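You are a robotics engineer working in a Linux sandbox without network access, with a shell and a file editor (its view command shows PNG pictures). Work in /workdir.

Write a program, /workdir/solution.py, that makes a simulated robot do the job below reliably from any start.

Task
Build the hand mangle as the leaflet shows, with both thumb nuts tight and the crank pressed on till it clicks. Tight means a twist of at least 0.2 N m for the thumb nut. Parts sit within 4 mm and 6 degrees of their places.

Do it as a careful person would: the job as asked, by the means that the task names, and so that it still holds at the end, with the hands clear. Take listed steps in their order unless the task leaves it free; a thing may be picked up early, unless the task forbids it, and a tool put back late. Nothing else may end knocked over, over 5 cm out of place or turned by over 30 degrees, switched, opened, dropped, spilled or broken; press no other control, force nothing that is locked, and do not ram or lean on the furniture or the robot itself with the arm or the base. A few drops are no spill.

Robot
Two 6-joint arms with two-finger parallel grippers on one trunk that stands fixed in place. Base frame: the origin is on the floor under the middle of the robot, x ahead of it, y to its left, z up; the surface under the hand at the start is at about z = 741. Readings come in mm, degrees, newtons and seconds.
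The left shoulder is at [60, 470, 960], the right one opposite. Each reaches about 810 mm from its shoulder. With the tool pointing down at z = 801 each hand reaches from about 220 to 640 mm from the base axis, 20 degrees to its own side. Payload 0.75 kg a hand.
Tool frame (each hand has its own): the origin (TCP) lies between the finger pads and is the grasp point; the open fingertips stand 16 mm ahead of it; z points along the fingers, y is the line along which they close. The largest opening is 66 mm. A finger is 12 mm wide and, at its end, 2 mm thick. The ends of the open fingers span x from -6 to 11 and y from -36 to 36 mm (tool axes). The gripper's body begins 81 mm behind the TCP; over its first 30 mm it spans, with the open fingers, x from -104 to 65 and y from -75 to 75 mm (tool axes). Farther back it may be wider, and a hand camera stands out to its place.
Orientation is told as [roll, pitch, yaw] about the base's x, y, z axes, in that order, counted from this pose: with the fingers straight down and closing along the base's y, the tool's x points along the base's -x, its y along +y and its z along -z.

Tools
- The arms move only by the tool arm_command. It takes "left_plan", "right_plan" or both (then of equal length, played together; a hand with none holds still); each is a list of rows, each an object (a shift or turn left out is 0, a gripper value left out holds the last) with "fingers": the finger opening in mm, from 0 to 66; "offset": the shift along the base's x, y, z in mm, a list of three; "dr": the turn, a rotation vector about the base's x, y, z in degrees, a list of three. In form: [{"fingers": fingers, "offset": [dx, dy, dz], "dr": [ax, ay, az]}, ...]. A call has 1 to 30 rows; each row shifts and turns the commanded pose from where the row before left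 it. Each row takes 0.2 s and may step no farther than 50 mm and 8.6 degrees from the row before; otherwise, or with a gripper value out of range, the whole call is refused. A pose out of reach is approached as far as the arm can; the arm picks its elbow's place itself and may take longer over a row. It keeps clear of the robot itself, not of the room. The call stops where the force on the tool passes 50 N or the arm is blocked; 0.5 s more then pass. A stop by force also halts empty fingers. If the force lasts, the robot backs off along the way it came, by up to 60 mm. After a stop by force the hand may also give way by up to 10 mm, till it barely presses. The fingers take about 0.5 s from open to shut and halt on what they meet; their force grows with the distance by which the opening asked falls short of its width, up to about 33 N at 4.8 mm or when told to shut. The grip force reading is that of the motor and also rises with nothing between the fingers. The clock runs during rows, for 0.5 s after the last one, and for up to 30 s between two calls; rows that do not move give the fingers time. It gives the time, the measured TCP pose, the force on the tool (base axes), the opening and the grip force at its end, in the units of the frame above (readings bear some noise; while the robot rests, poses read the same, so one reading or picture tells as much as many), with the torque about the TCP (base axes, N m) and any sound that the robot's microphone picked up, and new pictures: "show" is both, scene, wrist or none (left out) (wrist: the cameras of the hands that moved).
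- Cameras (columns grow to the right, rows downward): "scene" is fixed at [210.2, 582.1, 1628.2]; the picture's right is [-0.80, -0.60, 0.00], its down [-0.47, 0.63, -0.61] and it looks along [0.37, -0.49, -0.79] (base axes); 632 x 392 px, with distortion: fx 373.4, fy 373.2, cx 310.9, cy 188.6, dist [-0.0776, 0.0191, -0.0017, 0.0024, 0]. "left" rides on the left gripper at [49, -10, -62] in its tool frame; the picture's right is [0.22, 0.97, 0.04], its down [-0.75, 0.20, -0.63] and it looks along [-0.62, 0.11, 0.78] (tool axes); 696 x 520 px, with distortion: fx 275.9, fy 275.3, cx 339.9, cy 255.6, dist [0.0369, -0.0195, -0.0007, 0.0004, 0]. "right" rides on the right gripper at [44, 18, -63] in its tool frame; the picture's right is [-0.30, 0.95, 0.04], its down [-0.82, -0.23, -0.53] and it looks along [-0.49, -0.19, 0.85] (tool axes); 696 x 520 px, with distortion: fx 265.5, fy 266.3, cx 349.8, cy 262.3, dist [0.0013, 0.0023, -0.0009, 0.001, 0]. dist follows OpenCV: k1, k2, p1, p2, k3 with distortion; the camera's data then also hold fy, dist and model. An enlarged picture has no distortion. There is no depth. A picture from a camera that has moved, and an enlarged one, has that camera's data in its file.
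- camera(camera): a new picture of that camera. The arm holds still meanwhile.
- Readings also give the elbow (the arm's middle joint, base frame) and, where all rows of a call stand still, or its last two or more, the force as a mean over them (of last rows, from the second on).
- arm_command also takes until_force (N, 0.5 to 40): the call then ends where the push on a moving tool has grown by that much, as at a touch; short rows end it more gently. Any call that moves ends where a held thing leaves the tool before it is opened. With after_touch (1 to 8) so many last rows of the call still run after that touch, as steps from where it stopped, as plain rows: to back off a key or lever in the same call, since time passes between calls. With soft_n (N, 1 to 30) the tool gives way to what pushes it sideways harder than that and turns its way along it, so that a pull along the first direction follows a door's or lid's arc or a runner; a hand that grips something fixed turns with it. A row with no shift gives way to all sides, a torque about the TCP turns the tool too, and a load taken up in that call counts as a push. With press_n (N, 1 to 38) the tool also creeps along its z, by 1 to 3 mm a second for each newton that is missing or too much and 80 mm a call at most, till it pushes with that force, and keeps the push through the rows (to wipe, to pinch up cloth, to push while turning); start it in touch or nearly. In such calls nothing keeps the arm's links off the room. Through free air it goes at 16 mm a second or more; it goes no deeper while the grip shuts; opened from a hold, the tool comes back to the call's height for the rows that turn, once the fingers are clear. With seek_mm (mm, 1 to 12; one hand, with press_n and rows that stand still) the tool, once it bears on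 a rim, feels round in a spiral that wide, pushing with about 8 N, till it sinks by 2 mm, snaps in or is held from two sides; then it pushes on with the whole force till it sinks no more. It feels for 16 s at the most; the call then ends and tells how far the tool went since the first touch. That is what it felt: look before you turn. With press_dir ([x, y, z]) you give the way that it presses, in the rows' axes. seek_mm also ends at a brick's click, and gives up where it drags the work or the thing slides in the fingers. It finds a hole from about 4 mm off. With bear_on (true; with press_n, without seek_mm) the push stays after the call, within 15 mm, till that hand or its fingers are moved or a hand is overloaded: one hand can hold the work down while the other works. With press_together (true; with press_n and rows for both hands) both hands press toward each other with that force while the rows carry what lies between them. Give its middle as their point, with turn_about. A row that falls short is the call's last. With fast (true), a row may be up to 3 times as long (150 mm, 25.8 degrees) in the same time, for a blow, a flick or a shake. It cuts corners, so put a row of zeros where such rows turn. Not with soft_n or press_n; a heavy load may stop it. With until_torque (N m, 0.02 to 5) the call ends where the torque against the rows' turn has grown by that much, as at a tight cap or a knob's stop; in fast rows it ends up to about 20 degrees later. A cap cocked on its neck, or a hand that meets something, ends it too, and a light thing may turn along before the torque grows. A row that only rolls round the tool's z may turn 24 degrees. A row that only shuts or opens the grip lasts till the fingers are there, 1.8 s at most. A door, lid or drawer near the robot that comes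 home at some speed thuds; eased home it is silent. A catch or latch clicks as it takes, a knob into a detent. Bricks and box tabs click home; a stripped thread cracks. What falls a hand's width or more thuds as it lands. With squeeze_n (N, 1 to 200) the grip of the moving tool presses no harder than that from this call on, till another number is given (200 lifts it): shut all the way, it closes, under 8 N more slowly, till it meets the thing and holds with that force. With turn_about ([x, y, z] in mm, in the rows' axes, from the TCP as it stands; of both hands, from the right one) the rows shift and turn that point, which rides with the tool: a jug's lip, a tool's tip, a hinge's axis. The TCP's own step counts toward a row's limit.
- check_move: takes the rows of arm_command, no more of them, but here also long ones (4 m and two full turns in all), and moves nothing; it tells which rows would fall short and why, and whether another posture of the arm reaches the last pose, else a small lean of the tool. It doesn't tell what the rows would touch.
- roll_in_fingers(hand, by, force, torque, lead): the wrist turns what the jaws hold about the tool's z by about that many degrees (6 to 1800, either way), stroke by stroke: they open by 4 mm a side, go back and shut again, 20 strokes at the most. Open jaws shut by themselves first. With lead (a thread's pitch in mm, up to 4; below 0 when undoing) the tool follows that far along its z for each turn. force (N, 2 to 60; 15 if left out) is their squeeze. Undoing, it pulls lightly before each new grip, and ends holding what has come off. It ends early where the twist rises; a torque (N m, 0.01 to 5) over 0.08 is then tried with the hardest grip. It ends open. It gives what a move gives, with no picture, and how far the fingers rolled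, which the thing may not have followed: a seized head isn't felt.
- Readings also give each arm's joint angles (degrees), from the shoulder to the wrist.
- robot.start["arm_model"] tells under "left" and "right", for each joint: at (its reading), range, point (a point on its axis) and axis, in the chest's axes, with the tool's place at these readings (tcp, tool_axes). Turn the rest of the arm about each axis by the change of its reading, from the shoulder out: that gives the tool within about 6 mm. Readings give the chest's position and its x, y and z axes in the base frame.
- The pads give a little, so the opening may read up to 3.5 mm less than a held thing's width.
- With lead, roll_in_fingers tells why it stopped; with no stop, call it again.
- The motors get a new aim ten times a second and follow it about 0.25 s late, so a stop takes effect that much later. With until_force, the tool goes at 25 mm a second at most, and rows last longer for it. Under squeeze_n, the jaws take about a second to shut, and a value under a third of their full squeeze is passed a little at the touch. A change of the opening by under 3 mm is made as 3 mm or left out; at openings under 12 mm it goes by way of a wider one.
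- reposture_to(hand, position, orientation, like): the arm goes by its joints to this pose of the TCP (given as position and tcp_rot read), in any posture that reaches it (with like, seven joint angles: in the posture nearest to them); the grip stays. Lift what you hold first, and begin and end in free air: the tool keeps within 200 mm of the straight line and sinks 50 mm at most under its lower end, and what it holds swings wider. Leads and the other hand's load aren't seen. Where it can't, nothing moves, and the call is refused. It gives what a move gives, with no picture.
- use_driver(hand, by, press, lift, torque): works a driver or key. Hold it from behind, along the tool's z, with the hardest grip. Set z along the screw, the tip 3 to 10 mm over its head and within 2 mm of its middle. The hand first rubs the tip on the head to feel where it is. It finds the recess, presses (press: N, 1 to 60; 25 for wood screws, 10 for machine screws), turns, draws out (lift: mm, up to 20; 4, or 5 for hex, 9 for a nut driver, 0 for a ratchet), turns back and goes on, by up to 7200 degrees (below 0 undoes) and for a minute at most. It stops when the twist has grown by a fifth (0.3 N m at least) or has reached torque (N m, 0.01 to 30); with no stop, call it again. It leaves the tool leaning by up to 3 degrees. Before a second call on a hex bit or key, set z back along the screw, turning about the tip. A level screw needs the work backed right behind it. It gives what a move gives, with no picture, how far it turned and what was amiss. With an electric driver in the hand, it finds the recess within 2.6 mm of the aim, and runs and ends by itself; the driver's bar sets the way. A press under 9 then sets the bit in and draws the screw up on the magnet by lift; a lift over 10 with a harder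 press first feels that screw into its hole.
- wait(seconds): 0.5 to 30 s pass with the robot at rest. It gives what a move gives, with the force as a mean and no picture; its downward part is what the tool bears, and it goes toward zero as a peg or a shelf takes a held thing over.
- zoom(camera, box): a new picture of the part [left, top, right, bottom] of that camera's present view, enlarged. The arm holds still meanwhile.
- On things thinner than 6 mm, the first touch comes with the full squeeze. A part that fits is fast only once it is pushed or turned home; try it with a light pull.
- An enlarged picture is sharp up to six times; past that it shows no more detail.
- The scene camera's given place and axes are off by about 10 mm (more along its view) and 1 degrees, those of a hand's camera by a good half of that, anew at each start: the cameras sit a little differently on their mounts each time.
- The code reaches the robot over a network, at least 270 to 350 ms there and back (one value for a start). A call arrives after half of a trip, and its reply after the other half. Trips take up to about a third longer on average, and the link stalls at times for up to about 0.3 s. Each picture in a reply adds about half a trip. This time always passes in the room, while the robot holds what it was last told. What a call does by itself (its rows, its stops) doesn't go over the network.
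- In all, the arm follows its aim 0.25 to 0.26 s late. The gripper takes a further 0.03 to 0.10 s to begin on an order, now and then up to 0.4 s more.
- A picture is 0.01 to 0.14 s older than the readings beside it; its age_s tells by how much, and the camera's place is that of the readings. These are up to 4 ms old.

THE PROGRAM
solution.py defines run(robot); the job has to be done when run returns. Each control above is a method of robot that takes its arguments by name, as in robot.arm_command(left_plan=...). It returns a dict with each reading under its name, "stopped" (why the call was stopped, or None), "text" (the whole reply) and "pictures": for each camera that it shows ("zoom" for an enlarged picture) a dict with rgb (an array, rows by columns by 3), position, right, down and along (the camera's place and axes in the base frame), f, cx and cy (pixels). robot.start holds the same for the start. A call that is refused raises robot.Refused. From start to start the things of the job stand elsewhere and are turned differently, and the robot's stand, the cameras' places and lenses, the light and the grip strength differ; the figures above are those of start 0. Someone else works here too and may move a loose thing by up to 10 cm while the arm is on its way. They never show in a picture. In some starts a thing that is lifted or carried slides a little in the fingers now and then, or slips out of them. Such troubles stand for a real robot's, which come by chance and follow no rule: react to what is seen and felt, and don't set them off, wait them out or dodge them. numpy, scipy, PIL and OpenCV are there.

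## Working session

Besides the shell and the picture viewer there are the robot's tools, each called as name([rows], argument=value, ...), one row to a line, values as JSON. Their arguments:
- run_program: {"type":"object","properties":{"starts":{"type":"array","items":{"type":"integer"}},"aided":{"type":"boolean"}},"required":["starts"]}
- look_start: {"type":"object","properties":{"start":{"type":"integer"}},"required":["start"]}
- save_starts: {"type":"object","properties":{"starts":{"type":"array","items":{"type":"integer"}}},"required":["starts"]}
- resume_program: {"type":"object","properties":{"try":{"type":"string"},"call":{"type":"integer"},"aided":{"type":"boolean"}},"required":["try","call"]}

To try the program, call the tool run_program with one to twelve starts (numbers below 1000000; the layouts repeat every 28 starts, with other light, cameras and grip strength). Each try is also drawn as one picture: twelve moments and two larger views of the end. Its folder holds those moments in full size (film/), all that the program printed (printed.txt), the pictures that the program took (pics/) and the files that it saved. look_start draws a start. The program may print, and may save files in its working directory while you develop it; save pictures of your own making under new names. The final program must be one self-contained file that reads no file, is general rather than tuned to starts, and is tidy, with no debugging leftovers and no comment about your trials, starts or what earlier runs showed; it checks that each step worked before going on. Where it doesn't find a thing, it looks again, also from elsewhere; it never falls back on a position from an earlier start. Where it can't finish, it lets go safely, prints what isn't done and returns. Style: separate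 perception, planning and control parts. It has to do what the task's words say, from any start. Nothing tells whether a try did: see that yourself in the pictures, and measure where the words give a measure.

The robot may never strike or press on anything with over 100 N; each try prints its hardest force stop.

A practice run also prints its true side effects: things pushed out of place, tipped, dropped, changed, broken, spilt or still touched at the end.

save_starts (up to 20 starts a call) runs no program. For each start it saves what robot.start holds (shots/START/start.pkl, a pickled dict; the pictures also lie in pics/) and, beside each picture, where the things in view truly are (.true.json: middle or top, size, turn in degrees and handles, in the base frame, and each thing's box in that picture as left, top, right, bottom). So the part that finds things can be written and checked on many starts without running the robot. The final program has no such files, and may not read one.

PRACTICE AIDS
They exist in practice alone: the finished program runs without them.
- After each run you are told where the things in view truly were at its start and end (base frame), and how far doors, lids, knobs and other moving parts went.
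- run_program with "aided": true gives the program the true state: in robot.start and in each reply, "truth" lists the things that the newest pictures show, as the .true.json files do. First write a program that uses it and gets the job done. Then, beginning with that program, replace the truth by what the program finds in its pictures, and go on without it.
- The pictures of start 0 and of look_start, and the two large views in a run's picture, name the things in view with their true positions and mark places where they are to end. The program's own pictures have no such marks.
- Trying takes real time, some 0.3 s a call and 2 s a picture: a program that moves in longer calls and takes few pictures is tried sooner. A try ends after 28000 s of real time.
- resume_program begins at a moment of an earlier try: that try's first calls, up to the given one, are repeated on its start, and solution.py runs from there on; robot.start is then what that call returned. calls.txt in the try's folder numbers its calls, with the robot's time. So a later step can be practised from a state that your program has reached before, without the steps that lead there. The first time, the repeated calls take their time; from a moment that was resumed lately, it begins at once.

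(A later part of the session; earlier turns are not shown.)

```bash
cd /workdir; cat src/b2_parts.py src/e_detect.py
```

```text
# =============================================================================
# Model of the mangle
#
# The base's frame has x to the right and y to the back, as seen from the feed
# side, and its origin in the middle of its underside.
# =============================================================================

POST_X, POST_Y, POST_TOP, AXLE_Y = 117.0, 33.5, 207.0, 5.5
BOARD, PEG, GROOVE = 6.0, 14.0, 6.35


def base_shape():
    shape = Shape().block((-149.5, -64.5, 1), (149.5, 64.5, 11.5))
    for side in (-1, 1):
        shape.rod((-146, side * 62.5, 9.5), (146, side * 62.5, 9.5), 2.5, sides=0.6, ends=(0, 0), solid=False)
        shape.rod((side * 147.5, -61, 9.5), (side * 147.5, 61, 9.5), 2.5, sides=0.6, ends=(0, 0), solid=False)
        pedestal, pillar, rib = side * POST_X, side * 55, AXLE_Y + side * 31.5
        shape.box((pedestal - 16.85, -14.8, 12), (pedestal + 16.85, 52.7, 44))
        shape.rectangle((pedestal, POST_Y, 44), 7.3, 7.3, 2)
        shape.block((pillar - 7.5, -58.3, 12), (pillar + 7.5, -41.7, 84))
        for x, y in itertools.product((pillar - 6, pillar + 6), (-56.8, -43.2)):
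            shape.rod((x, y, 14), (x, y, 82), 2, sides=0.5, ends=(0, 0), solid=False)
        shape.rod((pillar, -50, 84), (pillar, -50, 95), 4, ends=(0.5, 0)).circle((pillar, -50, 97), Z, 2.8, 2)
        shape.box((side * 78.5 - 1.5, -14, 12), (side * 78.5 + 1.5, 26, 17), 0.4, 0, 0.4)
        shape.box((-30, rib - 1.5, 12), (30, rib + 1.5, 17), 0.4, 0, 0.4)
    return shape


def pan_shape():
    def rim(half_x, half_y, radius, z):
        return [(sx * (half_x - radius) + radius * np.cos(angle), sy * (half_y - radius) + radius * np.sin(angle), z)
                for k, (sx, sy) in enumerate([(1, 1), (-1, 1), (-1, -1), (1, -1)])
                for angle in (k + np.arange(4) / 3) * np.pi / 2]

    shape = Shape().path(rim(75, 28, 4, 19.5), closed=True).path(rim(73.7, 26.7, 2.7, 19.5), 0.5, closed=True)
    shape.path(rim(74.5, 27.5, 4, 1), closed=True).block((-73, -26, 0), (73, 26, 1.5))
    for side in (-1, 1):
        shape.block((-72, side * 27 - 0.8, 1), (72, side * 27 + 0.8, 19))
        shape.block((side * 74 - 0.8, -25, 1), (side * 74 + 0.8, 25, 19))
    return shape


def post_shape():
    shape = Shape().box((-7, -7, 2.5), (7, 7, 172)).rectangle((0, 0, 0), 5.2, 5.2, 0.5).rectangle((0, 0, 175), 5.65, 5.65)
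    shape.block((-5.2, -5.2, 0), (5.2, 5.2, 175)).rod((0, 0, 175), (0, 0, 192), 4, ends=(0, 0))
    return shape.rod((0, 0, 192), (0, 0, 195), 4, 3, ends=(0, 2))


def bearing_shape(height, grooves):
    """The origin is under the square hole; grooves names the faces that have one by their heights."""
    shape, groove, radius = Shape(), AXLE_Y - POST_Y, GROOVE
    shape.block((-15, -46, 0), (15, groove - radius, height)).block((-15, groove + radius, 0), (15, 18, height))
    shape.block((-15, -46, radius * (0 in grooves)), (15, 18, height - radius * (height in grooves)))
    for z, inward in ((0, 1), (height, -1)):
        shape.rectangle((0, 0, z), 7.75, 7.75, 2)
        spans = [(-46, groove - radius), (groove + radius, 18)] if z in grooves else [(-46, 18)]
        for near, far in spans:
            shape.rectangle((0, (near + far) / 2, z), 15, (far - near) / 2)
        for x in (-15, 15):
            arc = [(x, groove + radius * np.cos(a), z + inward * radius * np.sin(a)) for a in np.linspace(0, np.pi, 9)]
            shape.path(arc, z in grooves)
    for x, y in itertools.product((-15, 15), (-46, 18)):
        shape.path([(x, y, 0), (x, y, height)])
    return shape


def roller_shape(right_end):
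    shape = Shape().rod((-84.5, 0, 0), (84.5, 0, 0), 22, sides=0.6)
    for side, end in ((-1, 134), (1, right_end)):
        shape.rod((side * 84.5, 0, 0), (side * 100, 0, 0), 9)
        shape.rod((side * 100, 0, 0), (side * (end - 1), 0, 0), 6, sides=1.5, ends=(0.5, 1.5))
    return shape


def spring_shape():
    shape = Shape().rod((0, 0, 1), (0, 0, 27), 14, sides=0.7)
    return shape.circle((0, 0, 27.5), Z, 11.5).circle((0, 0, 0.5), Z, 11.5).block((-1, -1, 0), (1, 1, 28))


def bar_shape():
    shape = Shape().box((-135, -14, 0), (135, 14, 14))
    for x, z in itertools.product((-POST_X, POST_X), (0, 14)):
        shape.rectangle((x, 0, z), 8, 8, 2)
    return shape


def shelf_shape():
    shape = Shape().box((-70, -24, 0), (70, 24, 15))
    for x, z in itertools.product((-55, 55), (0, 15)):
        shape.circle((x, 0, z), Z, 4.85, 2)
    return shape


def washer_shape():
    shape = Shape().rod((0, 0, 0.5), (0, 0, 3.5), 13).block((-1, -1, 0), (1, 1, 4))
    return shape.circle((0, 0, 3.7), Z, 4.7).circle((0, 0, 0.3), Z, 4.7)


def nut_shape():
    shape = Shape().rod((0, 0, 6.7), (0, 0, 17), 13.9, ends=(1, 0)).rod((0, 0, 0), (0, 0, 18), 9, ends=(0.7, 0))
    return shape.circle((0, 0, 18), Z, 13.2).circle((0, 0, 18), Z, 4.8, 1.5).circle((0, 0, 0), Z, 4.8, 1.5)


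def crank_shape():
    """The origin is in the mouth of the socket, x runs along the hub, and the arm hangs down."""
    shape = Shape().rod((0, 0, 0), (21.7, 0, 0), 12).box((14.7, -6.6, -65), (21.2, 6.6, -10), top=0)
    shape.rod((21.2, 0, -57.5), (50, 0, -57.5), 7, 9.7, ends=(1, 0))
    return shape.rod((50, 0, -57.5), (66.2, 0, -57.5), 9.7, 7.2, ends=(0, 1))


def left_board_shape():
    return Shape().box((-140, -165, 0), (140, 165, BOARD), sides=0, foot=0.5)


def right_board_shape():
    shape = Shape().box((-130, -165, 0), (130, 165, BOARD), 0.6, 0, 0.3).box((88, 118, BOARD), (102, 142, 20))
    for x in (-100, -35):
        shape.box((x - 16, 114, BOARD), (x + 16, 146, 32))
    for x in (30, 95):
        shape.rod((x, -75, BOARD), (x, -75, PEG), 6, sides=0, ends=(0, 0))
    return shape


def leaflet_shape():
    sheet = [(-210, 0, 0), (210, 0, 0), (210, 128, 271), (-210, 128, 271)]
    return Shape().path(sheet, closed=True).body(sheet + [(-210, 200, 0), (210, 200, 0)])


def table_shape():
    """The origin is in the middle of the front edge; the second body is the corner that the washing tub takes up."""
    shape = Shape().path([(-598, 500, 0), (-598, 0, 0), (598, 0, 0), (598, 500, 0)])
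    return shape.block((-598, 0, -100), (598, 700, 0)).block((-650, 385, 0), (-300, 700, 140))


@dataclass
class Pinch:
    """A way to hold a part: the fingers close along the axis, their tips some depth beyond the point and maybe aside of it."""
    point: tuple
    axis: np.ndarray
    width: float
    depth: float
    cost: float = 0.0
    aside: float = 0.0


@dataclass(eq=False)
class Kind:
    """What is known of a kind of thing.

    colour is its brightness, red against green, and blue against green: logarithms, with the base's paint as zero.
    downs are the directions that can point down as it rests, the usual one first.
    likenesses are the turns after which it looks nearly the same, and mark is a piece that tells them apart.
    notches are points at which a pad could wedge, and waist lies between the two hands as it is handed over.
    """
    name: str
    shape: Shape
    colour: tuple = None
    mass: float = 0.0
    downs: tuple = (-Z,)
    symmetries: tuple = (np.eye(4),)
    pinches: tuple = ()
    likenesses: tuple = ()
    mark: Shape = None
    notches: tuple = ()
    waist: tuple = None

    def rest(self, down):
        """The pose in which it rests over the origin."""
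        T = pose(rotation=Rotation.align_vectors([-Z], [unit(down)])[0].as_matrix())
        points = apply(T, self.shape.vertices)
        return shift(*-(points.min(0) + points.max(0))[:2] / 2, -points[:, 2].min()) @ T

    def span(self, down):
        """The turn after which it looks the same, resting that way."""
        return 2 * np.pi / sum(angle_between(S[:3, :3] @ down, down) < 0.01 for S in self.symmetries)

    @cached_property
    def axle(self):
        """The axis about which it is round, or zeros."""
        return unit(rotation_vector(self.symmetries[1])) if len(self.symmetries) >= 24 else np.zeros(3)

    def alike(self, T, near):
        """Of the poses that look the same as T, the one that is turned least against another."""
        return max((T @ S for S in self.symmetries), key=lambda option: (option[:3, :3] * near[:3, :3]).sum())

    @cached_property
    def grips(self):
        """A pinch for each family of grips, and the tool's pose in the part's frame by family and symmetry."""
        pinches, poses = [], []
        for pinch, side, angle in itertools.product(self.pinches, (1, -1), np.arange(0, 360, 7.5) * DEG):
            u, v = across(pinch.axis)
            ahead = np.cos(angle) * u + np.sin(angle) * v
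            axes = np.c_[np.cross(side * pinch.axis, ahead), side * pinch.axis, ahead]
            grip = pose(pinch.point, axes) @ shift(pinch.aside - PAD_MIDDLE, 0, pinch.depth - FINGERTIP)
            if any(abs(apply(inverse(grip), notch)[0] - PAD_MIDDLE) < 4 and apply(inverse(grip), notch)[2] < FINGERTIP + 2 for notch in self.notches):
                continue
            if not poses or np.abs(np.array(poses) - grip).max((2, 3)).min() > 1e-3:
                pinches.append(pinch)
                poses.append(np.array(self.symmetries) @ grip)
        return pinches, np.array(poses)


def repeats(axis, count, flip=None, height=0.0):
    """The symmetries of a thing that repeats round an axis, and may also be turned over about another at some height."""
    turns = [turn(axis, 2 * np.pi * k / count) for k in range(count)]
    return turns if flip is None else turns + [T @ turn(flip, np.pi, height * Z) for T in turns]


def bearing_kind(name, height, grooves, colour):
    pinches = [Pinch((0, y, height - 10), X, 30, 4, cost) for y, cost in ((-28, 0.1), (-36, 0.1), (-14, 0.1))]
    pinches += [Pinch((0, -38, height - 7), X, 30, 2, 1), Pinch((0, 7, height - 10), X, 30, 4, 2),
                Pinch((0, -14, 10), X, 30, 4, 1), Pinch((0, -14, height / 2), Z, height, 6, 2)]
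    likenesses = [turn(axis, np.pi, np.array([0, -14, height / 2])) for axis in ((Z,) if len(grooves) == 2 else (X, Y, Z))]
    mark = Shape()
    for y in (AXLE_Y - POST_Y - GROOVE, AXLE_Y - POST_Y + GROOVE):
        mark.path([(-13, y, grooves[-1]), (13, y, grooves[-1])])
    return Kind(name, bearing_shape(height, grooves), colour, 0.001 * height, (-Z, Z, X, -X, Y, -Y),
                repeats(Z, 1, Y if len(grooves) == 2 else None, height / 2), pinches, likenesses, mark,
                [(0, AXLE_Y - POST_Y, z) for z in grooves], (0, -14, height - 10))


TABLE = Kind('table', table_shape())
LEAFLET = Kind('leaflet', leaflet_shape())
LEFT_BOARD = Kind('left board', left_board_shape(), symmetries=repeats(Z, 2))
RIGHT_BOARD = Kind('right board', right_board_shape())
BOARDS = (RIGHT_BOARD, LEFT_BOARD)
FLOORS = (TABLE, *BOARDS)
FIXTURES = (LEAFLET, *FLOORS)
BASE = Kind('base', base_shape(), (0, 0, 0), pinches=[Pinch((x, y, 33), X, 33.7, 5) for x in (-POST_X, POST_X) for y in (-4, 12)])
FLAT = (BASE, *FIXTURES)
PAN = Kind('drip pan', pan_shape(), (-0.15, 0.29, 0.02), 0.05, (-Z, Z, Y), repeats(Z, 2),
           [Pinch((0, 0, 14), Y, 56, 4), Pinch((74.3, 0, 12), X, 2, 4, 2.5)])
POST = Kind('square post', post_shape(), (-0.2, 0.38, -0.14), 0.1, (-Z, X), repeats(Z, 4),
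            [Pinch((0, 0, z), X, 14, 8, cost) for z, cost in ((160, 0.5), (130, 0.2), (100, 0))] + [Pinch((0, 0, 110), X, 14, 3, 2)],
            waist=(0, 0, 130))
BEECH = bearing_kind('beech bearing', 33, (33,), (0.05, 0.46, -0.27))
RED = bearing_kind('red bearing', 44, (0, 44), (-0.55, 1.02, -0.07))
BLACK = bearing_kind('black bearing', 23, (0,), (-0.55, 0.27, 0.08))
LONG_ROLLER = Kind('long axle roller', roller_shape(162), (0.5, 0.28, 0), 0.53, (-Z,), repeats(X, 24),
                   [Pinch((x, 0, 0), Y, 44, 10, abs(x) / 8) for x in (-15, 0, 15)],
                   [turn(Z, np.pi)], Shape().rod((138, 0, 0), (161, 0, 0), 6, ends=(0, 1)))
SHORT_ROLLER = Kind('short axle roller', roller_shape(134), (0.5, 0.28, 0), 0.5, (-Z,), repeats(X, 24, Z),
                    [Pinch((x, 0, 0), Y, 44, 10, x / 8) for x in (0, 15)])
ROLLERS = (LONG_ROLLER, SHORT_ROLLER)
SPRING = Kind('pressure spring', spring_shape(), (-0.17, 0.3, 0.06), 0.02, (-Z, X), repeats(Z, 24, X, 14),
              [Pinch((0, 0, 14), X, 28, 7)])
BAR = Kind('top bar', bar_shape(), (-0.15, -0.02, -0.01), 0.1, (-Z, Y), repeats(Z, 2, X, 7),
           [Pinch((x, 0, 7), Y, 28, 3, (x / 40) ** 2) for x in (0, 25, 50, 75)])
WASHER = Kind('washer', washer_shape(), (0.3, 0.42, -0.75), 0.01, (-Z,), repeats(Z, 24, X, 2),
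              [Pinch((0, 0, 2), X, 26, 4), *(Pinch((0, 0, 2), X, 26, 1.5, 1 + abs(aside) / 4, aside) for aside in (0, -4.5, 4.5))])
NUT = Kind('thumb nut', nut_shape(), (-0.5, 0.27, 0.09), 0.02, (-Z, Z, X), repeats(Z, 24),
           [Pinch((0, 0, 12), X, 27, 5)], [turn(X, np.pi, 9 * Z)], Shape().circle((0, 0, 0), Z, 9))
SHELF = Kind('feed shelf', shelf_shape(), (0.3, 0.41, -0.23), 0.06, (-Z, Y), repeats(Z, 2, X, 7.5),
             [Pinch((x, 0, 8), Y, 48, 2, abs(x) / 40) for x in (-50, -25, 0, 25, 50)])
CRANK = Kind('crank', crank_shape(), (-0.25, 0.05, 0), 0.04, ((-0.03, -1, -0.07), (-0.03, 1, -0.07), (-0.96, 0, -0.27)),
             pinches=[Pinch((18, 0, -28), X, 6.5, 5), Pinch((18, 0, -35), X, 6.5, 5, 1), Pinch((6, 0, 0), Z, 24, 4, 6),
                      *(Pinch((47, 0, -57.5), axis, 19, 5, 14) for axis in (Y, Z, unit(Y + Z), unit(Y - Z)))])
STOCK = [LEAFLET, *BOARDS, POST, POST, LONG_ROLLER, SHORT_ROLLER, BAR, PAN, SHELF, *2 * [RED, BEECH, BLACK, WASHER, NUT, SPRING], CRANK]


@dataclass(eq=False)
class Seat:
    """Where a part goes on the base, and the shift that would take it just clear of there.

    guide is the kind of part that it meets first. entries are the poses, against its place, in which it can be let go,
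    and spare is how far short of them will do.
    """
    kind: Kind
    place: np.ndarray
    way: np.ndarray
    guide: Kind = None
    entries: tuple = (np.eye(4),)
    spare: float = 2.0


def leaflet_steps():
    """The seats of each step, in the leaflet's order."""
    def pair(kind, z, *entry):
        return [Seat(kind, shift(x, POST_Y, z), (POST_TOP + 1 - z) * Z, POST, *entry) for x in (-POST_X, POST_X)]

    def roller(kind, z, bearing):
        return [Seat(kind, shift(0, AXLE_Y, z), 9 * Z, bearing)]

    pan = Seat(PAN, shift(0, AXLE_Y, 12), 5 * Z)
    posts = [Seat(POST, shift(x, POST_Y, 12), 32 * Z, spare=3) for x in (-POST_X, POST_X)]
    bar = Seat(BAR, shift(0, POST_Y, 172.5), (POST_TOP - 171) * Z, POST)
    crank = Seat(CRANK, shift(149.5, AXLE_Y, 77.3), 13 * X, LONG_ROLLER, [shift(-10) @ turn(X, angle * DEG) for angle in range(-150, 181, 30)])
    shelf = Seat(SHELF, shift(0, -50, 84), 13 * Z, None, [shift(z=4) @ turn(X, 12 * DEG)])
    return [[pan], posts, pair(BEECH, 44.5), roller(LONG_ROLLER, 77.3, BEECH), pair(RED, 77.5), roller(SHORT_ROLLER, 121.3, RED),
            pair(BLACK, 121.5), pair(SPRING, 144.5, [shift(z=2)], 6), [bar], pair(WASHER, 186.5, [shift(z=3)], 6),
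            pair(NUT, 190.5, [shift(z=7)], 3.5), [crank], [shelf]]
# =============================================================================
# Perception: finding things on the table
# =============================================================================

class EdgeField:
    """The edges of several pictures, carried into level slices of the space above a part of the table.

    An edge that really lies in a slice falls on the same cells from every picture, while all others smear out.
    """

    LEVEL = 4.0
    BINS = 12
    UPRIGHT = -1

    def __init__(self, pictures, low, high, table, cell=2.5, known=(), images=None):
        self.low, self.table, self.cell = np.asarray(low, float), table, cell
        self.size = np.ceil(np.subtract(high, low) / cell).astype(int)
        self.pictures = pictures
        self.images = images or [self._directions(picture, picture.mask([*STAND, *known])) for picture in pictures]
        self._slices, self._layers = {}, {}

    def regridded(self, low, high, cell):
        return EdgeField(self.pictures, low, high, self.table, cell, images=self.images)

    def _directions(self, picture, mask):
        """For each pixel: its edge as a level one (two channels) and as an upright one, times its worth, and its worth."""
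        strength, direction = picture.edges()
        x, y = np.meshgrid(*((np.arange(n, dtype=np.float32) - float(c)) / float(f)
                             for n, c, f in zip(picture.size, picture.centre, picture.focal)))
        R = picture.camera[:3, :3].astype(np.float32)
        cos, sin = np.cos(direction), np.sin(direction)
        nx, ny, nz = cv2.split(cv2.transform(cv2.merge([cos, sin, -cos * x - sin * y]), R))
        length = np.sqrt(1 + x ** 2 + y ** 2)
        steep = np.clip(-(R[2, 0] * x + R[2, 1] * y + R[2, 2]) / length, 0, 0.999)
        sharpness = float(picture.focal[0] / (picture.eye[2] - self.table)) * steep * length
        worth = np.minimum(1.3 * sharpness, 1) ** 2 * steep * mask
        level = nx ** 2 + ny ** 2 + 1e-9
        channels = [(nx ** 2 - ny ** 2) / level, 2 * nx * ny / level, 1 - 2 * nz ** 2 / (level + nz ** 2) / (1 - steep ** 2)]
        blur = max(0.7, 0.5 * self.cell * float(np.median(sharpness[::8, ::8])))
        gain = np.hypot(1, blur / 1.3)
        image = cv2.merge([channel * strength * worth * float(gain) for channel in channels] + [worth])
        return (4000 * cv2.GaussianBlur(image, (0, 0), blur)).astype(np.int16)

    def _slice(self, level):
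        if level not in self._slices:
            total = np.zeros((self.size[1], self.size[0], 4), np.float32)
            for picture, image in zip(self.pictures, self.images):
                corner = np.r_[self.low, self.table + level * self.LEVEL] - picture.eye
                homography = picture.lens @ picture.camera[:3, :3].T @ np.c_[self.cell * X, self.cell * Y, corner]
                total += cv2.warpPerspective(image, homography, tuple(self.size), flags=cv2.INTER_LINEAR | cv2.WARP_INVERSE_MAP)
            mean = total[..., :3] / (total[..., 3:] + 0.05 * total[..., 3].max() + 1e-6)
            self._slices[level] = np.rint(200 * mean).astype(np.int16)
        return self._slices[level]

    def _layer(self, level, direction):
        if (level, direction) not in self._layers:
            angle = 2 * np.pi * direction / self.BINS
            mix = Z if direction == self.UPRIGHT else np.r_[-np.cos(angle), -np.sin(angle), 0]
            self._layers[level, direction] = np.clip(cv2.transform(self._slice(level), mix[None]), -30, 100)
        return self._layers[level, direction]

    @staticmethod
    def _template(shape, rest, most):
        """Points and directions of a resting shape's edges, the denser the more often they are seen from above."""
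        rows = shape.edges(apply(inverse(rest), (0, 0, 1e4)))
        points, along = apply(rest, rows[:, :3]), rows[:, 3:6] @ rest[:3, :3].T
        solids = shape.placed(rest)
        eyes = [(250 * np.cos(angle), 250 * np.sin(angle), 500) for angle in (np.arange(8) + 0.5) * np.pi / 4]
        seen = np.mean([~np.any([solid.hides(points, eye, -0.25) for solid in solids], 0) for eye in eyes], 0)
        density = np.cumsum(seen ** 2 * rows[:, 6])
        keep = np.searchsorted(density, (np.arange(most) + 0.5) / most * density[-1])
        return points[keep], along[keep]

    def scan(self, shape, rest, span, heights=(0,), count=1, taken=(), near=None):
        """The best places of a resting shape, as pairs of score and pose.

        It is turned within the span, lies in no taken solid, and within near (a centre and a radius) if that is given.
        """
        points, along = self._template(shape, rest, int(np.clip(2.5 * shape.radius, 60, 160)))
        reach = norm(points[:, :2], axis=1).max()
        yaws = np.linspace(0, span, int(span * reach / (1.3 * self.cell)) + 1, endpoint=False)
        choices = list(itertools.product(heights, yaws))
        columns, rows = self.size
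        best, chosen = np.zeros((rows, columns), np.int16), np.zeros((rows, columns), np.int16)
        for number, (height, yaw) in enumerate(choices):
            cells = np.rint(apply(upright(0, 0, height, yaw), points) / (self.cell, self.cell, self.LEVEL)).astype(int)
            bins = np.rint((np.arctan2(along[:, 1], along[:, 0]) + yaw) * self.BINS / np.pi).astype(int) % self.BINS
            bins[np.abs(along[:, 2]) > 0.7] = self.UPRIGHT
            score = np.zeros_like(best)
            for (i, j, level), direction in zip(cells.tolist(), bins.tolist()):
                if abs(i) < columns and abs(j) < rows:
                    score[max(-j, 0):rows - max(j, 0), max(-i, 0):columns - max(i, 0)] += \
                        self._layer(level, direction)[max(j, 0):rows + min(j, 0), max(i, 0):columns + min(i, 0)]
            np.copyto(chosen, number, where=score > best)
            np.maximum(best, score, out=best)
        for solid in taken:
            cv2.fillConvexPoly(best, cv2.convexHull(np.rint((solid.vertices[:, :2] - self.low) / self.cell).astype(np.int32)), 0)
        if near:
            best[norm(self.low + self.cell * np.indices(self.size).T - near[0][:2], axis=2) > near[1]] = 0
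        self._layers.clear()
        self._slices = {level: edges for level, edges in self._slices.items() if level < 16}
        places = []
        for _ in range(count):
            _, score, _, cell = cv2.minMaxLoc(best)
            height, yaw = choices[chosen[cell[::-1]]]
            places.append((score / (100 * len(points)), upright(*(self.low + self.cell * np.array(cell)), self.table + height, yaw) @ rest))
            cv2.circle(best, cell, int(min(0.7 * shape.radius, 24) / self.cell), -1, -1)
        return places
```

```bash
cd /workdir; cat src/f1_plan.py src/f2_plan.py
```

```text
# =============================================================================
# Planning: clearance and grips
# =============================================================================

STANDOFF = 75.0
HEADROOM = 18.0


class Room:
    """What hands and carried parts have to keep clear of."""

    FAR = 25.0

    def __init__(self, scene, *without, extra=()):
        self.level = scene.level
        self.boards = [thing.solids[0] for thing in scene.things if thing.kind in BOARDS]
        self.bodies = [*STAND, *scene.bodies(*without), *extra]

    @classmethod
    def gaps(cls, centres, radii, solids):
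        """For each set of balls, its least gap to the solids."""
        sets, count = centres.shape[:2]
        centres, radii = centres.reshape(-1, 3), np.tile(radii, sets)
        order = np.argsort(centres[:, 2] - radii)
        centres, radii = centres[order], radii[order]
        lows, highs = (centres - radii[:, None] - cls.FAR).T.copy(), (centres + radii[:, None] + cls.FAR).T.copy()
        gaps = np.full(sets, cls.FAR)
        for solid in solids:
            low, high = solid.box
            n = np.searchsorted(lows[2], high[2])
            near = np.flatnonzero((lows[0, :n] < high[0]) & (highs[0, :n] > low[0]) & (lows[1, :n] < high[1]) & (highs[1, :n] > low[1]))
            if len(near):
                np.minimum.at(gaps, order[near] // count, solid.distance(centres[near]) - radii[near])
        return gaps

    def clearance(self, hand, tools, balls):
        """For each tool pose, how far the balls on it and the forearm keep from the bodies, and from the floors."""
        centres = (tools[:, :3, :3] @ balls[:, :3].T + tools[:, :3, 3:]).transpose(0, 2, 1)
        joints = hand.linkage.chain(hand.linkage.joints(tools))[1]
        forearm = joints[:, 3:4] + np.array([[0.15], [0.3], [0.5]]) * (joints[:, 2:3] - joints[:, 3:4])
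        centres, radii = np.concatenate([centres, forearm], 1), np.r_[balls[:, 3], 34, 34, 34]
        floors = np.minimum((centres[..., 2] - radii).min(1) - self.level, self.gaps(centres, radii, self.boards))
        return self.gaps(centres, radii, self.bodies), floors


def shortfall(value, wanted, least):
    """A cost that is 0 at the wanted value, 1 at the least one and infinite below that."""
    return np.where(value < least, np.inf, (np.maximum(wanted - value, 0) / (wanted - least)) ** 2)


def lean_of(directions):
    return np.arccos(np.clip(-directions[..., 2], -1, 1))


@lru_cache(maxsize=None)
def family_costs(gripper, kind):
    """What each family of grips costs by itself; infinite where the part is in the hand's way."""
    pinches, grips = kind.grips
    balls = np.array([gripper.balls(pinch.width + 8) for pinch in pinches])
    centres = balls[..., :3] @ grips[:, 0, :3, :3].transpose(0, 2, 1) + grips[:, :1, :3, 3]
    clear = Room.gaps(centres, balls[0, :, 3], kind.shape.solids) > 2
    return np.where(clear, [pinch.cost for pinch in pinches], np.inf)


@dataclass(eq=False)
class Stop:
    """A pose at which a part is taken or left, and the shift that takes it clear of there.

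    play is how much wider than the part the fingers open; skew turns and tilts them against it.
    With a giver, that hand holds the part in the air for the other one, and each keeps to its side of the robot's middle.
    """
    pose: np.ndarray
    way: np.ndarray
    toll: float = 0.0
    seat: Seat = None
    play: float = 14.0
    skew: tuple = (0.0, 0.0)
    giver: Hand = None

    def opening(self, pinch):
        return float(np.clip(pinch.width + self.play, 13, WIDEST))

    def tools(self, grips):
        tools = self.pose @ grips
        if any(self.skew):
            tips = tools[:, :3] @ (PAD_MIDDLE, 0, FINGERTIP - 4, 1)
            tilts = Rotation.from_rotvec(self.skew[1] * unit(np.cross(Z, tools[:, :3, 1]))).as_matrix()
            tools[:, :3, 3] -= tips
            tools[:, :3] = spins(2, self.skew[0]) @ tilts @ tools[:, :3]
            tools[:, :3, 3] += tips
        return tools


class Grips:
    """The grips on a part by family and symmetry; if it is held, the last family is the present grip, which is judged mildly."""

    def __init__(self, scene, thing):
        self.kind, self.hands = thing.kind, list(scene.hands.values())
        self.pinches, self.poses = thing.kind.grips
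        self.own = np.array([family_costs(hand.gripper, thing.kind) / 2 for hand in self.hands])
        self.holders = np.array([hand.held is thing for hand in self.hands])
        self.grace = np.r_[np.zeros(len(self.pinches)), 1]
        for hand in itertools.compress(self.hands, self.holders):
            self.pinches = [*self.pinches, hand.pinch]
            self.poses = np.r_[self.poses, [np.array(thing.kind.symmetries) @ inverse(thing.local)]]
            self.own = np.c_[self.own, np.where(self.holders, 0.0, np.inf)]

    def present(self):
        costs = np.full((*self.own.shape, self.poses.shape[1]), np.inf)
        costs[self.holders, -1, 0] = 0
        return np.concatenate(costs)

    def costs(self, stop, room=None):
        """What the grips cost at a stop, with a row for each hand and family; without a room only reach counts."""
        return np.concatenate([self._costs(hand, own, stop, room) for hand, own in zip(self.hands, self.own)])

    def _costs(self, hand, own, stop, room):
        costs = np.repeat(own[:, None], self.poses.shape[1], 1)
        downward = self.poses[..., :3, :3].transpose(0, 1, 3, 2) @ -stop.pose[2, :3]
        costs[(downward[..., 2] < -0.05) | (np.abs(downward[..., 1]) > (1.1 if stop.seat else 0.5))] = np.inf
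        if norm(stop.pose[:3, 3] - hand.linkage.shoulder) > 830 + self.kind.shape.radius:
            costs[:] = np.inf
        lifts = [shift(*(share * stop.way + HEADROOM * unit(stop.way))) for share in (1, 0.6, 0.2)]
        if room and stop.giver:
            room = copy(room)
            room.bodies = [*room.bodies, Solid(corners((0, 0, 0), (1000, -hand.linkage.shoulder[1], 2000)))]

        def reach(tools, families):
            slack = Linkage.slack(hand.posture(tools))
            good = slack > 0.2
            if good.any():
                others = np.array([lifts[0] @ tools[good], tools[good] @ shift(z=-STANDOFF)])
                slack[good] = np.minimum(slack[good], Linkage.slack(hand.posture(others)).min(0))
            slack += 0.4 * self.grace[families]
            view = lean_of(tools[:, :3, :3] @ unit(-hand.gripper.lens))
            reserve = 1 - hand.linkage.burden(hand.posture(tools), self.kind.mass)
            return (3 * shortfall(slack, 1.7, 0.7) + 6 * shortfall(reserve, 0.12, -0.12)
                    + (lean_of(tools[:, :3, 2]) / (55 * DEG)) ** 2 + (view / (60 * DEG)) ** 4)

        def crowding(tools, families):
            gaps, openings = np.zeros((2, len(tools))), np.array([stop.opening(self.pinches[family]) for family in families])
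            for opening in np.unique(openings):
                alike = tools[openings == opening]
                path = np.concatenate([alike @ shift(z=-back) for back in (0, 20, 45, STANDOFF)] + [lift @ alike for lift in lifts])
                gaps[:, openings == opening] = np.reshape(room.clearance(hand, path, hand.gripper.balls(opening)), (2, -1, len(alike))).min(1)
            bodies, floors = gaps + 2.5 * self.grace[families]
            return 4 * shortfall(bodies + 3 * bool(stop.seat), 12, 2) + 2 * shortfall(floors, 5, -1)

        for rule in (reach, crowding) if room else (reach,):
            left = np.isfinite(costs)
            if left.any():
                costs[left] += rule(stop.tools(self.poses[left]), np.nonzero(left)[0])
        return costs
# =============================================================================
# Planning: carrying parts, by way of the table where one grip won't do
# =============================================================================

class FloorMap:
    """For each cell of the table, the height of the floor and how far it runs on level and free."""

    CELL = 3.0
    LOW, SIZE = np.array([150, -750]), (500, 230)

    def __init__(self, scene, bodies):
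        self.height = np.zeros(self.SIZE, np.float32)
        for solid in (scene.the(kind).solids[0] for kind in FLOORS):
            self._paint(solid, solid.box[1][2])
        for solid in bodies:
            self._paint(solid, 0)
        self.free = sum(self.CELL * cv2.distanceTransform(np.uint8(self.height == height), cv2.DIST_L2, 5)
                        for height in np.unique(self.height)[1:])

    def _paint(self, solid, height):
        cells = np.rint((solid.vertices[:, :2] - self.LOW) / self.CELL).astype(np.int32)
        cv2.fillConvexPoly(self.height, cv2.convexHull(cells), float(height))

    def cells(self, points):
        cells = np.clip(np.rint((points[..., :2] - self.LOW) / self.CELL).astype(int), 0, np.array(self.SIZE[::-1]) - 1)
        return cells[..., 1], cells[..., 0]


def footprint(points):
    """Points that cover the shadow of a set of points."""
    hull = points[ConvexHull(points[:, :2]).vertices] * (1, 1, 0)
    rim = np.concatenate([np.linspace(a, b, int(norm(b - a) / 12) + 1, endpoint=False) for a, b in zip(hull, np.roll(hull, 1, 0))])
    return np.concatenate([hull.mean(0) + share * (rim - hull.mean(0)) for share in (1, 0.6, 0.2)])


def free_stops(scene, thing, bodies):
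    """Poses in which a part can be put down: for each turn of it, the roomiest one in each patch of the table."""
    kind = thing.kind
    chocks = [scene.the(LEFT_BOARD).solids[0]] if kind.shape.radius < 60 else []
    floor = FloorMap(scene, [*bodies, *chocks])
    patches = np.array(list(itertools.product(range(230, 680, 56), range(-616, 616, 56), [0])))
    places = patches[:, None] + np.array(list(itertools.product(range(0, 56, 14), range(0, 56, 14), [0])))
    stops = []
    for number, down in enumerate(kind.downs[1:] if kind is POST else kind.downs[:1 if thing.tilt < 0.7 else None]):
        for yaw in np.arange(0, kind.span(down) - 0.01, (15 if kind.shape.radius > 60 else 30) * DEG):
            rest = turn(Z, yaw) @ kind.rest(down)
            free = floor.free[floor.cells(places[:, :, None] + footprint(apply(rest, kind.shape.vertices)))].min(2)
            for patch, gaps in zip(places, free):
                if gaps.max() >= 12:
                    place = patch[gaps.argmax()]
                    toll = 5 + 2 * shortfall(gaps.max(), 30, 12) + 3 * bool(number)
                    stops.append(Stop(shift(*place[:2], floor.height[floor.cells(place)]) @ rest, 12 * Z, toll))
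    return stops


def meeting_stops(scene, kind):
    """Poses in which a part can be handed over."""
    turns = [turn(X, pitch * DEG) @ turn(Z, yaw) for pitch in range(-45, 46, 15) for yaw in (0, np.pi) if kind.waist]
    return [Stop(shift(*(330, 0, scene.level + 260) - apply(T, kind.waist)) @ T, Z, 7, giver=hand) for T in turns for hand in scene.hands.values()]


@dataclass
class Carry:
    """One pick and put: grip is the tool's pose on the part, goal the part's pose as it is left."""
    hand: Hand
    pinch: Pinch
    grip: np.ndarray
    source: Stop
    stop: Stop
    goal: np.ndarray

    def tool(self, T):
        """The tool's pose for taking the part where it has this pose."""
        return T @ inverse(self.source.pose) @ self.source.tools(self.grip[None])[0]


def origins(thing):
    """The ways to take a part from where it lies: squarely, with little play, or askew."""
    way = thing.lift * Z
    skews = [skew for skew in itertools.product((0, -20, 20, -38, 38), (0, -12, 12, -22, 22)) if any(skew)]
    return [Stop(thing.pose, way), Stop(thing.pose, way, 2, play=7),
            *(Stop(thing.pose, way, 5 + (yaw / 20) ** 2 + (tilt / 12) ** 2, None, 18 + 0.4 * abs(yaw), (yaw * DEG, tilt * DEG))
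              for yaw, tilt in skews)]


class Access:
    """The cheapest way to take a part in some room: its cost, and the balls that the hand sweeps."""

    def __init__(self, scene, thing, room):
        grips, self.cost, self.balls = Grips(scene, thing), np.inf, np.zeros((1, 4))
        for stop in origins(thing):
            costs = grips.costs(stop, room) + stop.toll if stop.toll < self.cost else self.cost
            if np.min(costs) < self.cost:
                hand, family, symmetry = np.unravel_index(costs.argmin(), (2, *grips.poses.shape[:2]))
                tool, balls = stop.tools(grips.poses[family])[symmetry], grips.hands[hand].gripper.balls(stop.opening(grips.pinches[family]))
                self.balls = np.concatenate([np.c_[apply(tool, balls[:, :3] - back * Z), balls[:, 3]] for back in (0, STANDOFF / 2, STANDOFF)])
                self.cost = costs.min()

    def barred_by(self, solids):
        return Room.gaps(self.balls[None, :, :3], self.balls[:, 3], solids)[0] < 8


def plan_carries(scene, thing, goals, future=(), goal_room=None, direct=False):
    """The cheapest carries that bring a part to one of the goals.

    The search is a shortest path over stops; a stop's clearance is only worked out once a path leads through it.
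    Given solids that will be there in future, the part is first put down clear of them.
    """
    grips, room, later = Grips(scene, thing), Room(scene, thing), Room(scene, thing, extra=future)
    starts = origins(thing)[:1 if thing.holder else None]
    stops, first, last = [*starts, *goals], len(starts), len(starts) + len(goals)
    exact = {0: grips.present()} if thing.holder else {}
    detour = bool(future) or bool(not direct and thing.holder and thing.holder.skew > 7 * DEG)
    costs = []

    def cheapest(most):
        table, tolls = np.array(costs), np.array([stop.toll for stop in stops])
        gives = np.repeat([[stop.giver is hand for hand in grips.hands] for stop in stops], len(grips.pinches), 1)
        taking, leaving = np.where(gives, np.inf, table), np.where(gives[:, ::-1], np.inf, table)
        reached = np.where(np.arange(len(stops)) < first, tolls, np.inf)
        paths, best = [[] for _ in stops], (np.inf, [])
        for length in range(most):
            sources = (reached[:, None] + taking).argmin(0)
            totals = reached[sources] + taking[sources, np.arange(table.shape[1])] + leaving
            reached = np.where(gives.any(1) & bool(future and not length), np.inf, totals.min(1) + tolls)
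            paths = [paths[sources[way]] + [(sources[way], way, end)] for end, way in enumerate(totals.argmin(1))]
            end = first + reached[first:last].argmin()
            if length >= detour and reached[end] < best[0]:
                best = (reached[end], paths[end])
            reached[:last] = np.inf
        return best

    def search(most):
        costs.extend(exact[n].min(1) if n in exact else grips.costs(stops[n]).min(1) + 0.4 for n in range(len(costs), len(stops)))
        while True:
            cost, path = cheapest(most)
            unchecked = {n for source, _, end in path for n in (source, end)} - set(exact)
            if not unchecked:
                return cost, path
            for n in unchecked:
                exact[n] = grips.costs(stops[n], room if n < first else (goal_room or room) if n < last else later)
                costs[n] = exact[n].min(1)

    cost, path = search(1)
    if not direct and cost > np.min(costs[:first]) + np.min(costs[first:]) + 6:
        stops += free_stops(scene, thing, later.bodies) + meeting_stops(scene, thing.kind)
        if thing.kind is LONG_ROLLER and not thing.holder:
            stops.append(Stop(turn(Z, np.pi, thing.pose[:3, 3]) @ thing.pose, 15 * Z, 4))
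        cost, path = search(4)
    carries = []
    for source, way, end in path:
        hand, family = divmod(way, len(grips.pinches))
        taken, left = (grips.poses[family, exact[n][way].argmin()] for n in (source, end))
        carries.append(Carry(grips.hands[hand], grips.pinches[family], taken, stops[source], stops[end], stops[end].pose @ left @ inverse(taken)))
    return carries


def plan_aside(scene, thing):
    """The best carry of a held part to anywhere on the table."""
    carries = plan_carries(scene, thing, free_stops(scene, thing, Room(scene, thing).bodies), direct=True)
    if not carries:
        raise Trouble(f'there is no room to put the {thing.kind.name} down')
    return carries[0]


def seat_stops(base, seat):
    return [Stop(base @ seat.place @ entry, base[:3, :3] @ (seat.way - entry[:3, 3]), norm(rotation_vector(entry)) / 2, seat, 5)
            for entry in seat.entries]


def plan_base_shift(scene):
    """Where to slide the base so that the arms reach its top and what lies behind it, and the loose parts that lie in its way."""
    base = scene.the(BASE)
    loose = [thing for thing in scene.things if thing.loose]
    room = Room(scene, *(thing for thing in scene.things if thing.kind not in FIXTURES))
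    floor, points = FloorMap(scene, room.bodies), footprint(BASE.shape.vertices)
    least = min(floor.free[floor.cells(apply(base.pose, points))].min(), 9)
    into_table = inverse(scene.the(TABLE).pose)
    walled_in = [Access(scene, thing, room) for thing in loose if Access(scene, thing, Room(scene, *loose)).cost > 10]

    def strain(T):
        left, right = (apply(inverse(T), hand.linkage.shoulder) for hand in scene.hands.values())
        excess = [(norm(left - (-POST_X, POST_Y, 430)) - 595) / 20, (norm(right - (POST_X, POST_Y, 430)) - 595) / 25,
                  (norm(left[:2] - (0, AXLE_Y)) - 560) / 18, (120 - apply(into_table @ T, (0, -65, 0))[1]) / 25]
        return (np.maximum(excess, 0) ** 2).sum()

    def hindrance(T):
        return 8 * sum(access.barred_by(BASE.shape.placed(T)) for access in walled_in)

    options = []
    for x, y, yaw in itertools.product(range(-200, 41, 10), range(-80, 161, 10), np.arange(-24, 25, 4) * DEG):
        T = moved(base.pose, np.array([x, y, 0, 0, 0, yaw]), base.pose[:3, 3])
        if floor.free[floor.cells(apply(T, points))].min() >= least:
            options.append((strain(T) + 2 + np.hypot(x, y) / 100 + abs(yaw) * 3, T))
    best = (strain(base.pose) + hindrance(base.pose), base.pose, [])
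    for cost, T in sorted(options, key=lambda option: option[0]):
        if cost > best[0]:
            break
        way = np.concatenate([apply(blend(base.pose, T, share), points) for share in (0.25, 0.5, 0.75)])
        if floor.free[floor.cells(way)].min() >= least - FloorMap.CELL:
            lane = base_lane(base.pose, T)
            blocking = [thing for thing in loose if lane.distance(apply(thing.pose, thing.kind.shape.skin)).min() < 0]
            best = min(best, (cost + hindrance(T) + 0.6 * len(blocking), T, blocking), key=lambda option: option[0])
    return best[1:]


def base_lane(*poses):
    """The space that the base needs to slide between these poses."""
    return Solid(np.concatenate([apply(T, corners((-156, -78, -20), (156, 72, 60))) for T in poses]))


def plan_base_grips(scene, goal):
    """For each hand, a carry that holds the base by the pedestal on its side."""
    base = scene.the(BASE)
    grips, room = Grips(scene, base), Room(scene, base)
    source, stop = Stop(base.pose, Z), Stop(goal, Z)
    sides = np.sign([pinch.point[0] for pinch in grips.pinches])
    carries = []
    for number, (hand, side) in enumerate(zip(grips.hands, (-1, 1))):
        costs = (grips.costs(source, room) + grips.costs(stop, Room(scene, base))).reshape(2, -1)[number]
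        family = np.where(sides == side, costs, np.inf).argmin()
        if sides[family] != side or np.isinf(costs[family]):
            raise Trouble(f"the {hand.name} hand can't take hold of the base")
        carries.append(Carry(hand, grips.pinches[family], grips.poses[family, 0], source, stop, goal))
        room.bodies += [solid.placed(carries[-1].tool(base.pose)) for solid in hand.gripper.solids(WIDEST)]
    return carries


def plan_stroke(scene, nut):
    """The hand that turns a nut best, and its tool's poses through a clockwise stroke, against the nut's middle."""
    room, best = Room(scene, nut), (0, None, None)
    for hand, lean in itertools.product(scene.hands.values(), range(-40, 41, 4)):
        grip = shift(z=3) @ leaning(0, 0, 0, 0, lean) @ shift(z=6 - FINGERTIP)
        grips = np.array([turn(Z, -angle * DEG) @ grip for angle in range(0, 600, 8)])
        tools = shift(*nut.middle) @ grips
        postures = hand.posture(tools)
        good = (Linkage.slack(postures) > 0.8) & (np.abs(np.gradient(postures, axis=0)).max(1) < 20 * DEG)
        if good.any():
            good[good] = room.clearance(hand, tools[good], hand.gripper.balls(45))[0] > 4
        for first, end in np.flatnonzero(np.diff(np.r_[0, good, 0])).reshape(-1, 2):
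            spare = max(end - first - 28, 0) // 2
            stroke = grips[first + spare:end - spare]
            best = max(best, (len(stroke) / (15 + abs(lean)), hand, stroke), key=lambda option: option[0])
    if not best[0]:
        raise Trouble('no hand can turn the thumb nut')
    return best[1:]


def swing_of(crank):
    """The angle of the fitted crank against hanging down."""
    return np.arctan2(-crank.local[1, 2], crank.local[2, 2])


def plan_swing(scene, crank):
    """A carry that turns the fitted crank as far toward hanging down as one grip allows, and the angle by which it does."""
    grips, room = Grips(scene, crank), Room(scene, crank)
    angles = np.linspace(0, -swing_of(crank), int(abs(swing_of(crank)) / (15 * DEG)) + 2)
    stops = [Stop(crank.pose @ turn(X, angle), crank.pose[:3, 0], seat=crank.seat) for angle in angles]
    costs = np.cumsum([grips.costs(stop, room)[:, 0] for stop in stops], 0)
    last = np.isfinite(costs.min(1)).sum() - 1
    if last < 1:
        raise Trouble('no hand can turn the crank')
    own = np.nan_to_num(grips.own.ravel(), posinf=0)
    hand, family = divmod((costs[last] / (last + 1) - own).argmin(), len(grips.pinches))
    return Carry(grips.hands[hand], grips.pinches[family], grips.poses[family, 0], stops[0], stops[last], stops[last].pose), angles[last]
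```

```bash
cd /workdir; cat src/f3_route.py; cat dev/f.sh dev/lk.py dev/tr.py dev/ed.py
```

```text
# =============================================================================
# Planning: routes through free air
# =============================================================================

def stride(linkage, postures):
    """The length of each step between postures, in mm, with turns counted at the rate that the arm allows."""
    tools = linkage.tool(np.asarray(postures))
    cosine = ((tools[1:, :3, :3] * tools[:-1, :3, :3]).sum((1, 2)) - 1) / 2
    return np.maximum(norm(np.diff(tools[:, :3, 3], axis=0), axis=1), np.arccos(np.clip(cosine, -1, 1)) * 50 / (8.6 * DEG))


def joint_line(a, b, hump=0.0):
    """Postures from a to b, with the shoulder raised by the hump half way."""
    shares = np.linspace(0, 1, int((np.abs(b - a) @ (600, 500, 400, 250, 250, 200) + 600 * hump) / 35) + 2)[:, None]
    return a + shares * (b - a) - hump * np.sin(np.pi * shares) * np.eye(6)[1]


def plan_route(scene, hand, start, end):
    """Postures that lead from one to another well clear of things, one for each row of a command."""
    unseen = [] if scene.things else [Solid(corners((200, -800, 0), (1000, 800, scene.level + 220)))]
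    room, balls = Room(scene, hand.held, extra=scene.other(hand).solids + unseen), hand.bulk()
    mass = hand.held.kind.mass if hand.held else 0

    def gaps(postures):
        return np.minimum(*room.clearance(hand, hand.tool_at(postures), balls))

    least = min(5.0, gaps(np.array([start, end])).min() - 1.5)
    stiffest = min(0.2, Linkage.slack(np.array([start, end])).min() - 0.05)

    def cost(postures):
        if Linkage.slack(postures).min() < stiffest:
            return np.inf
        risk = 1 + 40 * shortfall(gaps(postures), Room.FAR, least)
        overload = np.maximum(hand.linkage.burden(postures[1:], mass) - 0.92, 0) if mass > 0.3 else 0
        hoisting = np.sum(overload * np.maximum(-np.diff(postures[:, 1]), 0))
        return (stride(hand.linkage, postures) + 1e-6) @ np.maximum(risk[1:], risk[:-1]) + 1e5 * hoisting

    def exits(q):
        tool = hand.tool_at(q)
        inward = unit((hand.linkage.shoulder - tool[:3, 3]) * (1, 1, 0))
        ways = [q[None]] + [joint_line(q, q - angle * DEG * np.eye(6)[1]) for angle in (10, 20, 35)]
        for way, length in itertools.product((Z, -tool[:3, 2], unit(Z + inward), inward), (50, 120, 200)):
            ways.append(hand.posture(np.array([shift(*way * step) @ tool for step in np.linspace(0, length, length // 20 + 1)])))
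        return [(price, way) for price, way in zip(map(cost, ways), ways) if np.isfinite(price)]

    options = []
    for (out_cost, out), (in_cost, into), hump in itertools.product(exits(start), exits(end), np.array([0, 12, 25, 40]) * DEG):
        between = joint_line(out[-1], into[-1], hump)
        options.append((out_cost + in_cost + stride(hand.linkage, between).sum(), out_cost + in_cost, out, between, into))
    best, route = np.inf, None
    for bound, ends, out, between, into in sorted(options, key=lambda option: option[0]):
        if bound > best - 100:
            break
        total = ends + cost(between)
        if total < best:
            best, route = total, np.r_[out, between, into[::-1]]
    if route is None:
        raise Trouble(f'the {hand.name} arm finds no free route')
    pace = np.clip(2 * gaps(route), 16, 45)
    ticks = np.r_[0, np.cumsum(stride(hand.linkage, route) / np.minimum(pace[1:], pace[:-1]))]
    rows = np.linspace(0, ticks[-1], int(ticks[-1]) + 2)[1:]
    return np.transpose([np.interp(rows, ticks, angles) for angles in route.T])


def plan_vantage(scene, shot, tool, points):
    """A pose near this one from which the camera sees the points past the held part, as this picture shows that."""
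    hand = shot.hand
    steps = np.array([(far * np.cos(angle), far * np.sin(angle), up)
                      for far, angle, up in itertools.product((25, 45, 70), np.arange(12) * np.pi / 6, (0, 30))])
    tools = np.array([shift(*step) @ tool for step in steps])
    then = hand.tool_at(shot.reading)
    held = hand.held.kind.shape.placed(then @ hand.held.local)
    seen = [shot.shows(apply(then @ inverse(T), points), held).mean() for T in tools]
    gaps = np.minimum(*Room(scene, hand.held).clearance(hand, tools, hand.bulk()))
    costs = norm(steps, axis=1) / 300 - seen + shortfall(gaps, 15, 7) + shortfall(Linkage.slack(hand.posture(tools)), 1, 0.3)
    return tools[costs.argmin()] if np.isfinite(costs.min()) else tool


def plan_views(scene, hand, thing, distance, count):
    """Poses from which a hand's camera sees a thing from some distance, from sides as different as can be."""
    if not count:
        return []
    tools = np.array([leaning(0, 0, 0, *angles) for angles in itertools.product(range(0, 360, 30), (10, 35, 60), range(0, 360, 45))])
    rays = (tools @ hand.camera.local)[:, :3, :3] @ unit((0, -0.3, 1))
    eyes = thing.middle - distance * rays
    tools[:, :3, 3] = eyes - (tools @ hand.camera.local)[:, :3, 3]
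    good = (Linkage.slack(hand.posture(tools)) > 0.6) & (lean_of(rays) < 55 * DEG)
    if good.any():
        good[good] = np.minimum(*Room(scene, hand.held).clearance(hand, tools[good], hand.bulk())) > 20
    screens, points = scene.bodies(thing), apply(thing.pose, thing.kind.shape.core)
    merits = np.array([1 - np.any([solid.hides(points, eye, -1) for solid in screens], 0).mean() for eye in eyes[good]])
    views, taken = [], [unit(thing.middle - hand.camera.pose[:3, 3])]
    for _ in range(min(count, good.sum())):
        best = (merits - (rays[good] @ np.transpose(taken)).max(1)).argmax()
        views.append(tools[good][best])
        taken.append(rays[good][best])
    return views
# f.sh run from to [from to ...]
r=$1; shift; while [ $# -gt 0 ]; do bash /workdir/dev/lg.sh $r $1 $2 | cut -c1-${W:-130} | grep -vE "^ #[0-9]+ [LR][0-9]+ z[0-9]+ F-?[0-9]+ *$|^CK|^TROU" | sed -E "s/'stopped': 'stopped in //; s/; the commanded.*//; s/ e\([-0-9,]*\)| e\?//"; shift 2; echo; done
"lk.py run n n n: redo looks and draw"
from hl import *
ims=[];a=[x for x in sys.argv[2:] if x[0]!='-'];sc=2 if '-2' in sys.argv else 1
for n in a:
    k,_,n=n.rpartition(':');S,shot,w=load(rundir(sys.argv[1]+('_start'+k if k else ''))+'/look_%04d.pkl'%int(n))
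    if '-b' not in sys.argv: S.observe(shot,*w)
    im=cv2.resize(shot.rgb,None,fx=sc,fy=sc,interpolation=cv2.INTER_CUBIC)
    for t in S.things if '-n' not in sys.argv else []:
        if t.kind in FIXTURES: continue
        for x,y in np.rint((Outline(shot,t.kind.shape,t.pose,S.bodies(t),900).pixels+.5)*sc-.5).astype(int): im[y,x]=(255,255,0) if t.holder else (0,255,255)
    if sc==2:
        c=shot.pixels(shot.hand.tool.pose[:3,3]+15*shot.hand.tool.pose[:3,2]);im=cv2.getRectSubPix(im,(600,520),tuple(np.rint(c*2)+.5))
    ims.append(im)
mont(ims,min(2,len(ims)) if len(ims)<5 else 3,'../m.png',a)
"tr.py run names calls: truth against the base"
from sd import *
C={n:r for n,name,k,r in calls(sys.argv[1]) if r.get('truth')}
for n in map(int,sys.argv[3:]):
    L=C[n]['truth'];b=[x for x in L if 'base' in x['name']]
    B=upright(*np.array(b[0]['centre'])-(0,0,48.5),b[0]['yaw']*DEG) if b else np.eye(4)
    print(n,b and (b[0]['centre'],b[0]['yaw']),*['%s%s y%d'%(x['name'][:4],apply(inverse(B),x['centre']).round(1),wrap(x['yaw']-yaw_of(B)/DEG,90).round()) for x in L if any(s in x['name'] for s in sys.argv[2].split(','))])
def sub(f,a,b):
    f='/workdir/src/'+f if not f.startswith('/') else f
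    import glob;f=glob.glob(f+'*')[0]
    s=open(f).read();assert s.count(a)==1,(f,a,s.count(a));open(f,'w').write(s.replace(a,b))
def between(f,a,b,new):
    "replace from the start of a up to (not including) b; b None = end of file"
    import glob;f=glob.glob('/workdir/src/'+f+'*')[0]
    s=open(f).read();assert s.count(a)==1,(f,a,s.count(a));i=s.index(a);j=len(s) if b is None else s.index(b,i+1)
    open(f,'w').write(s[:i]+new+s[j:])
```

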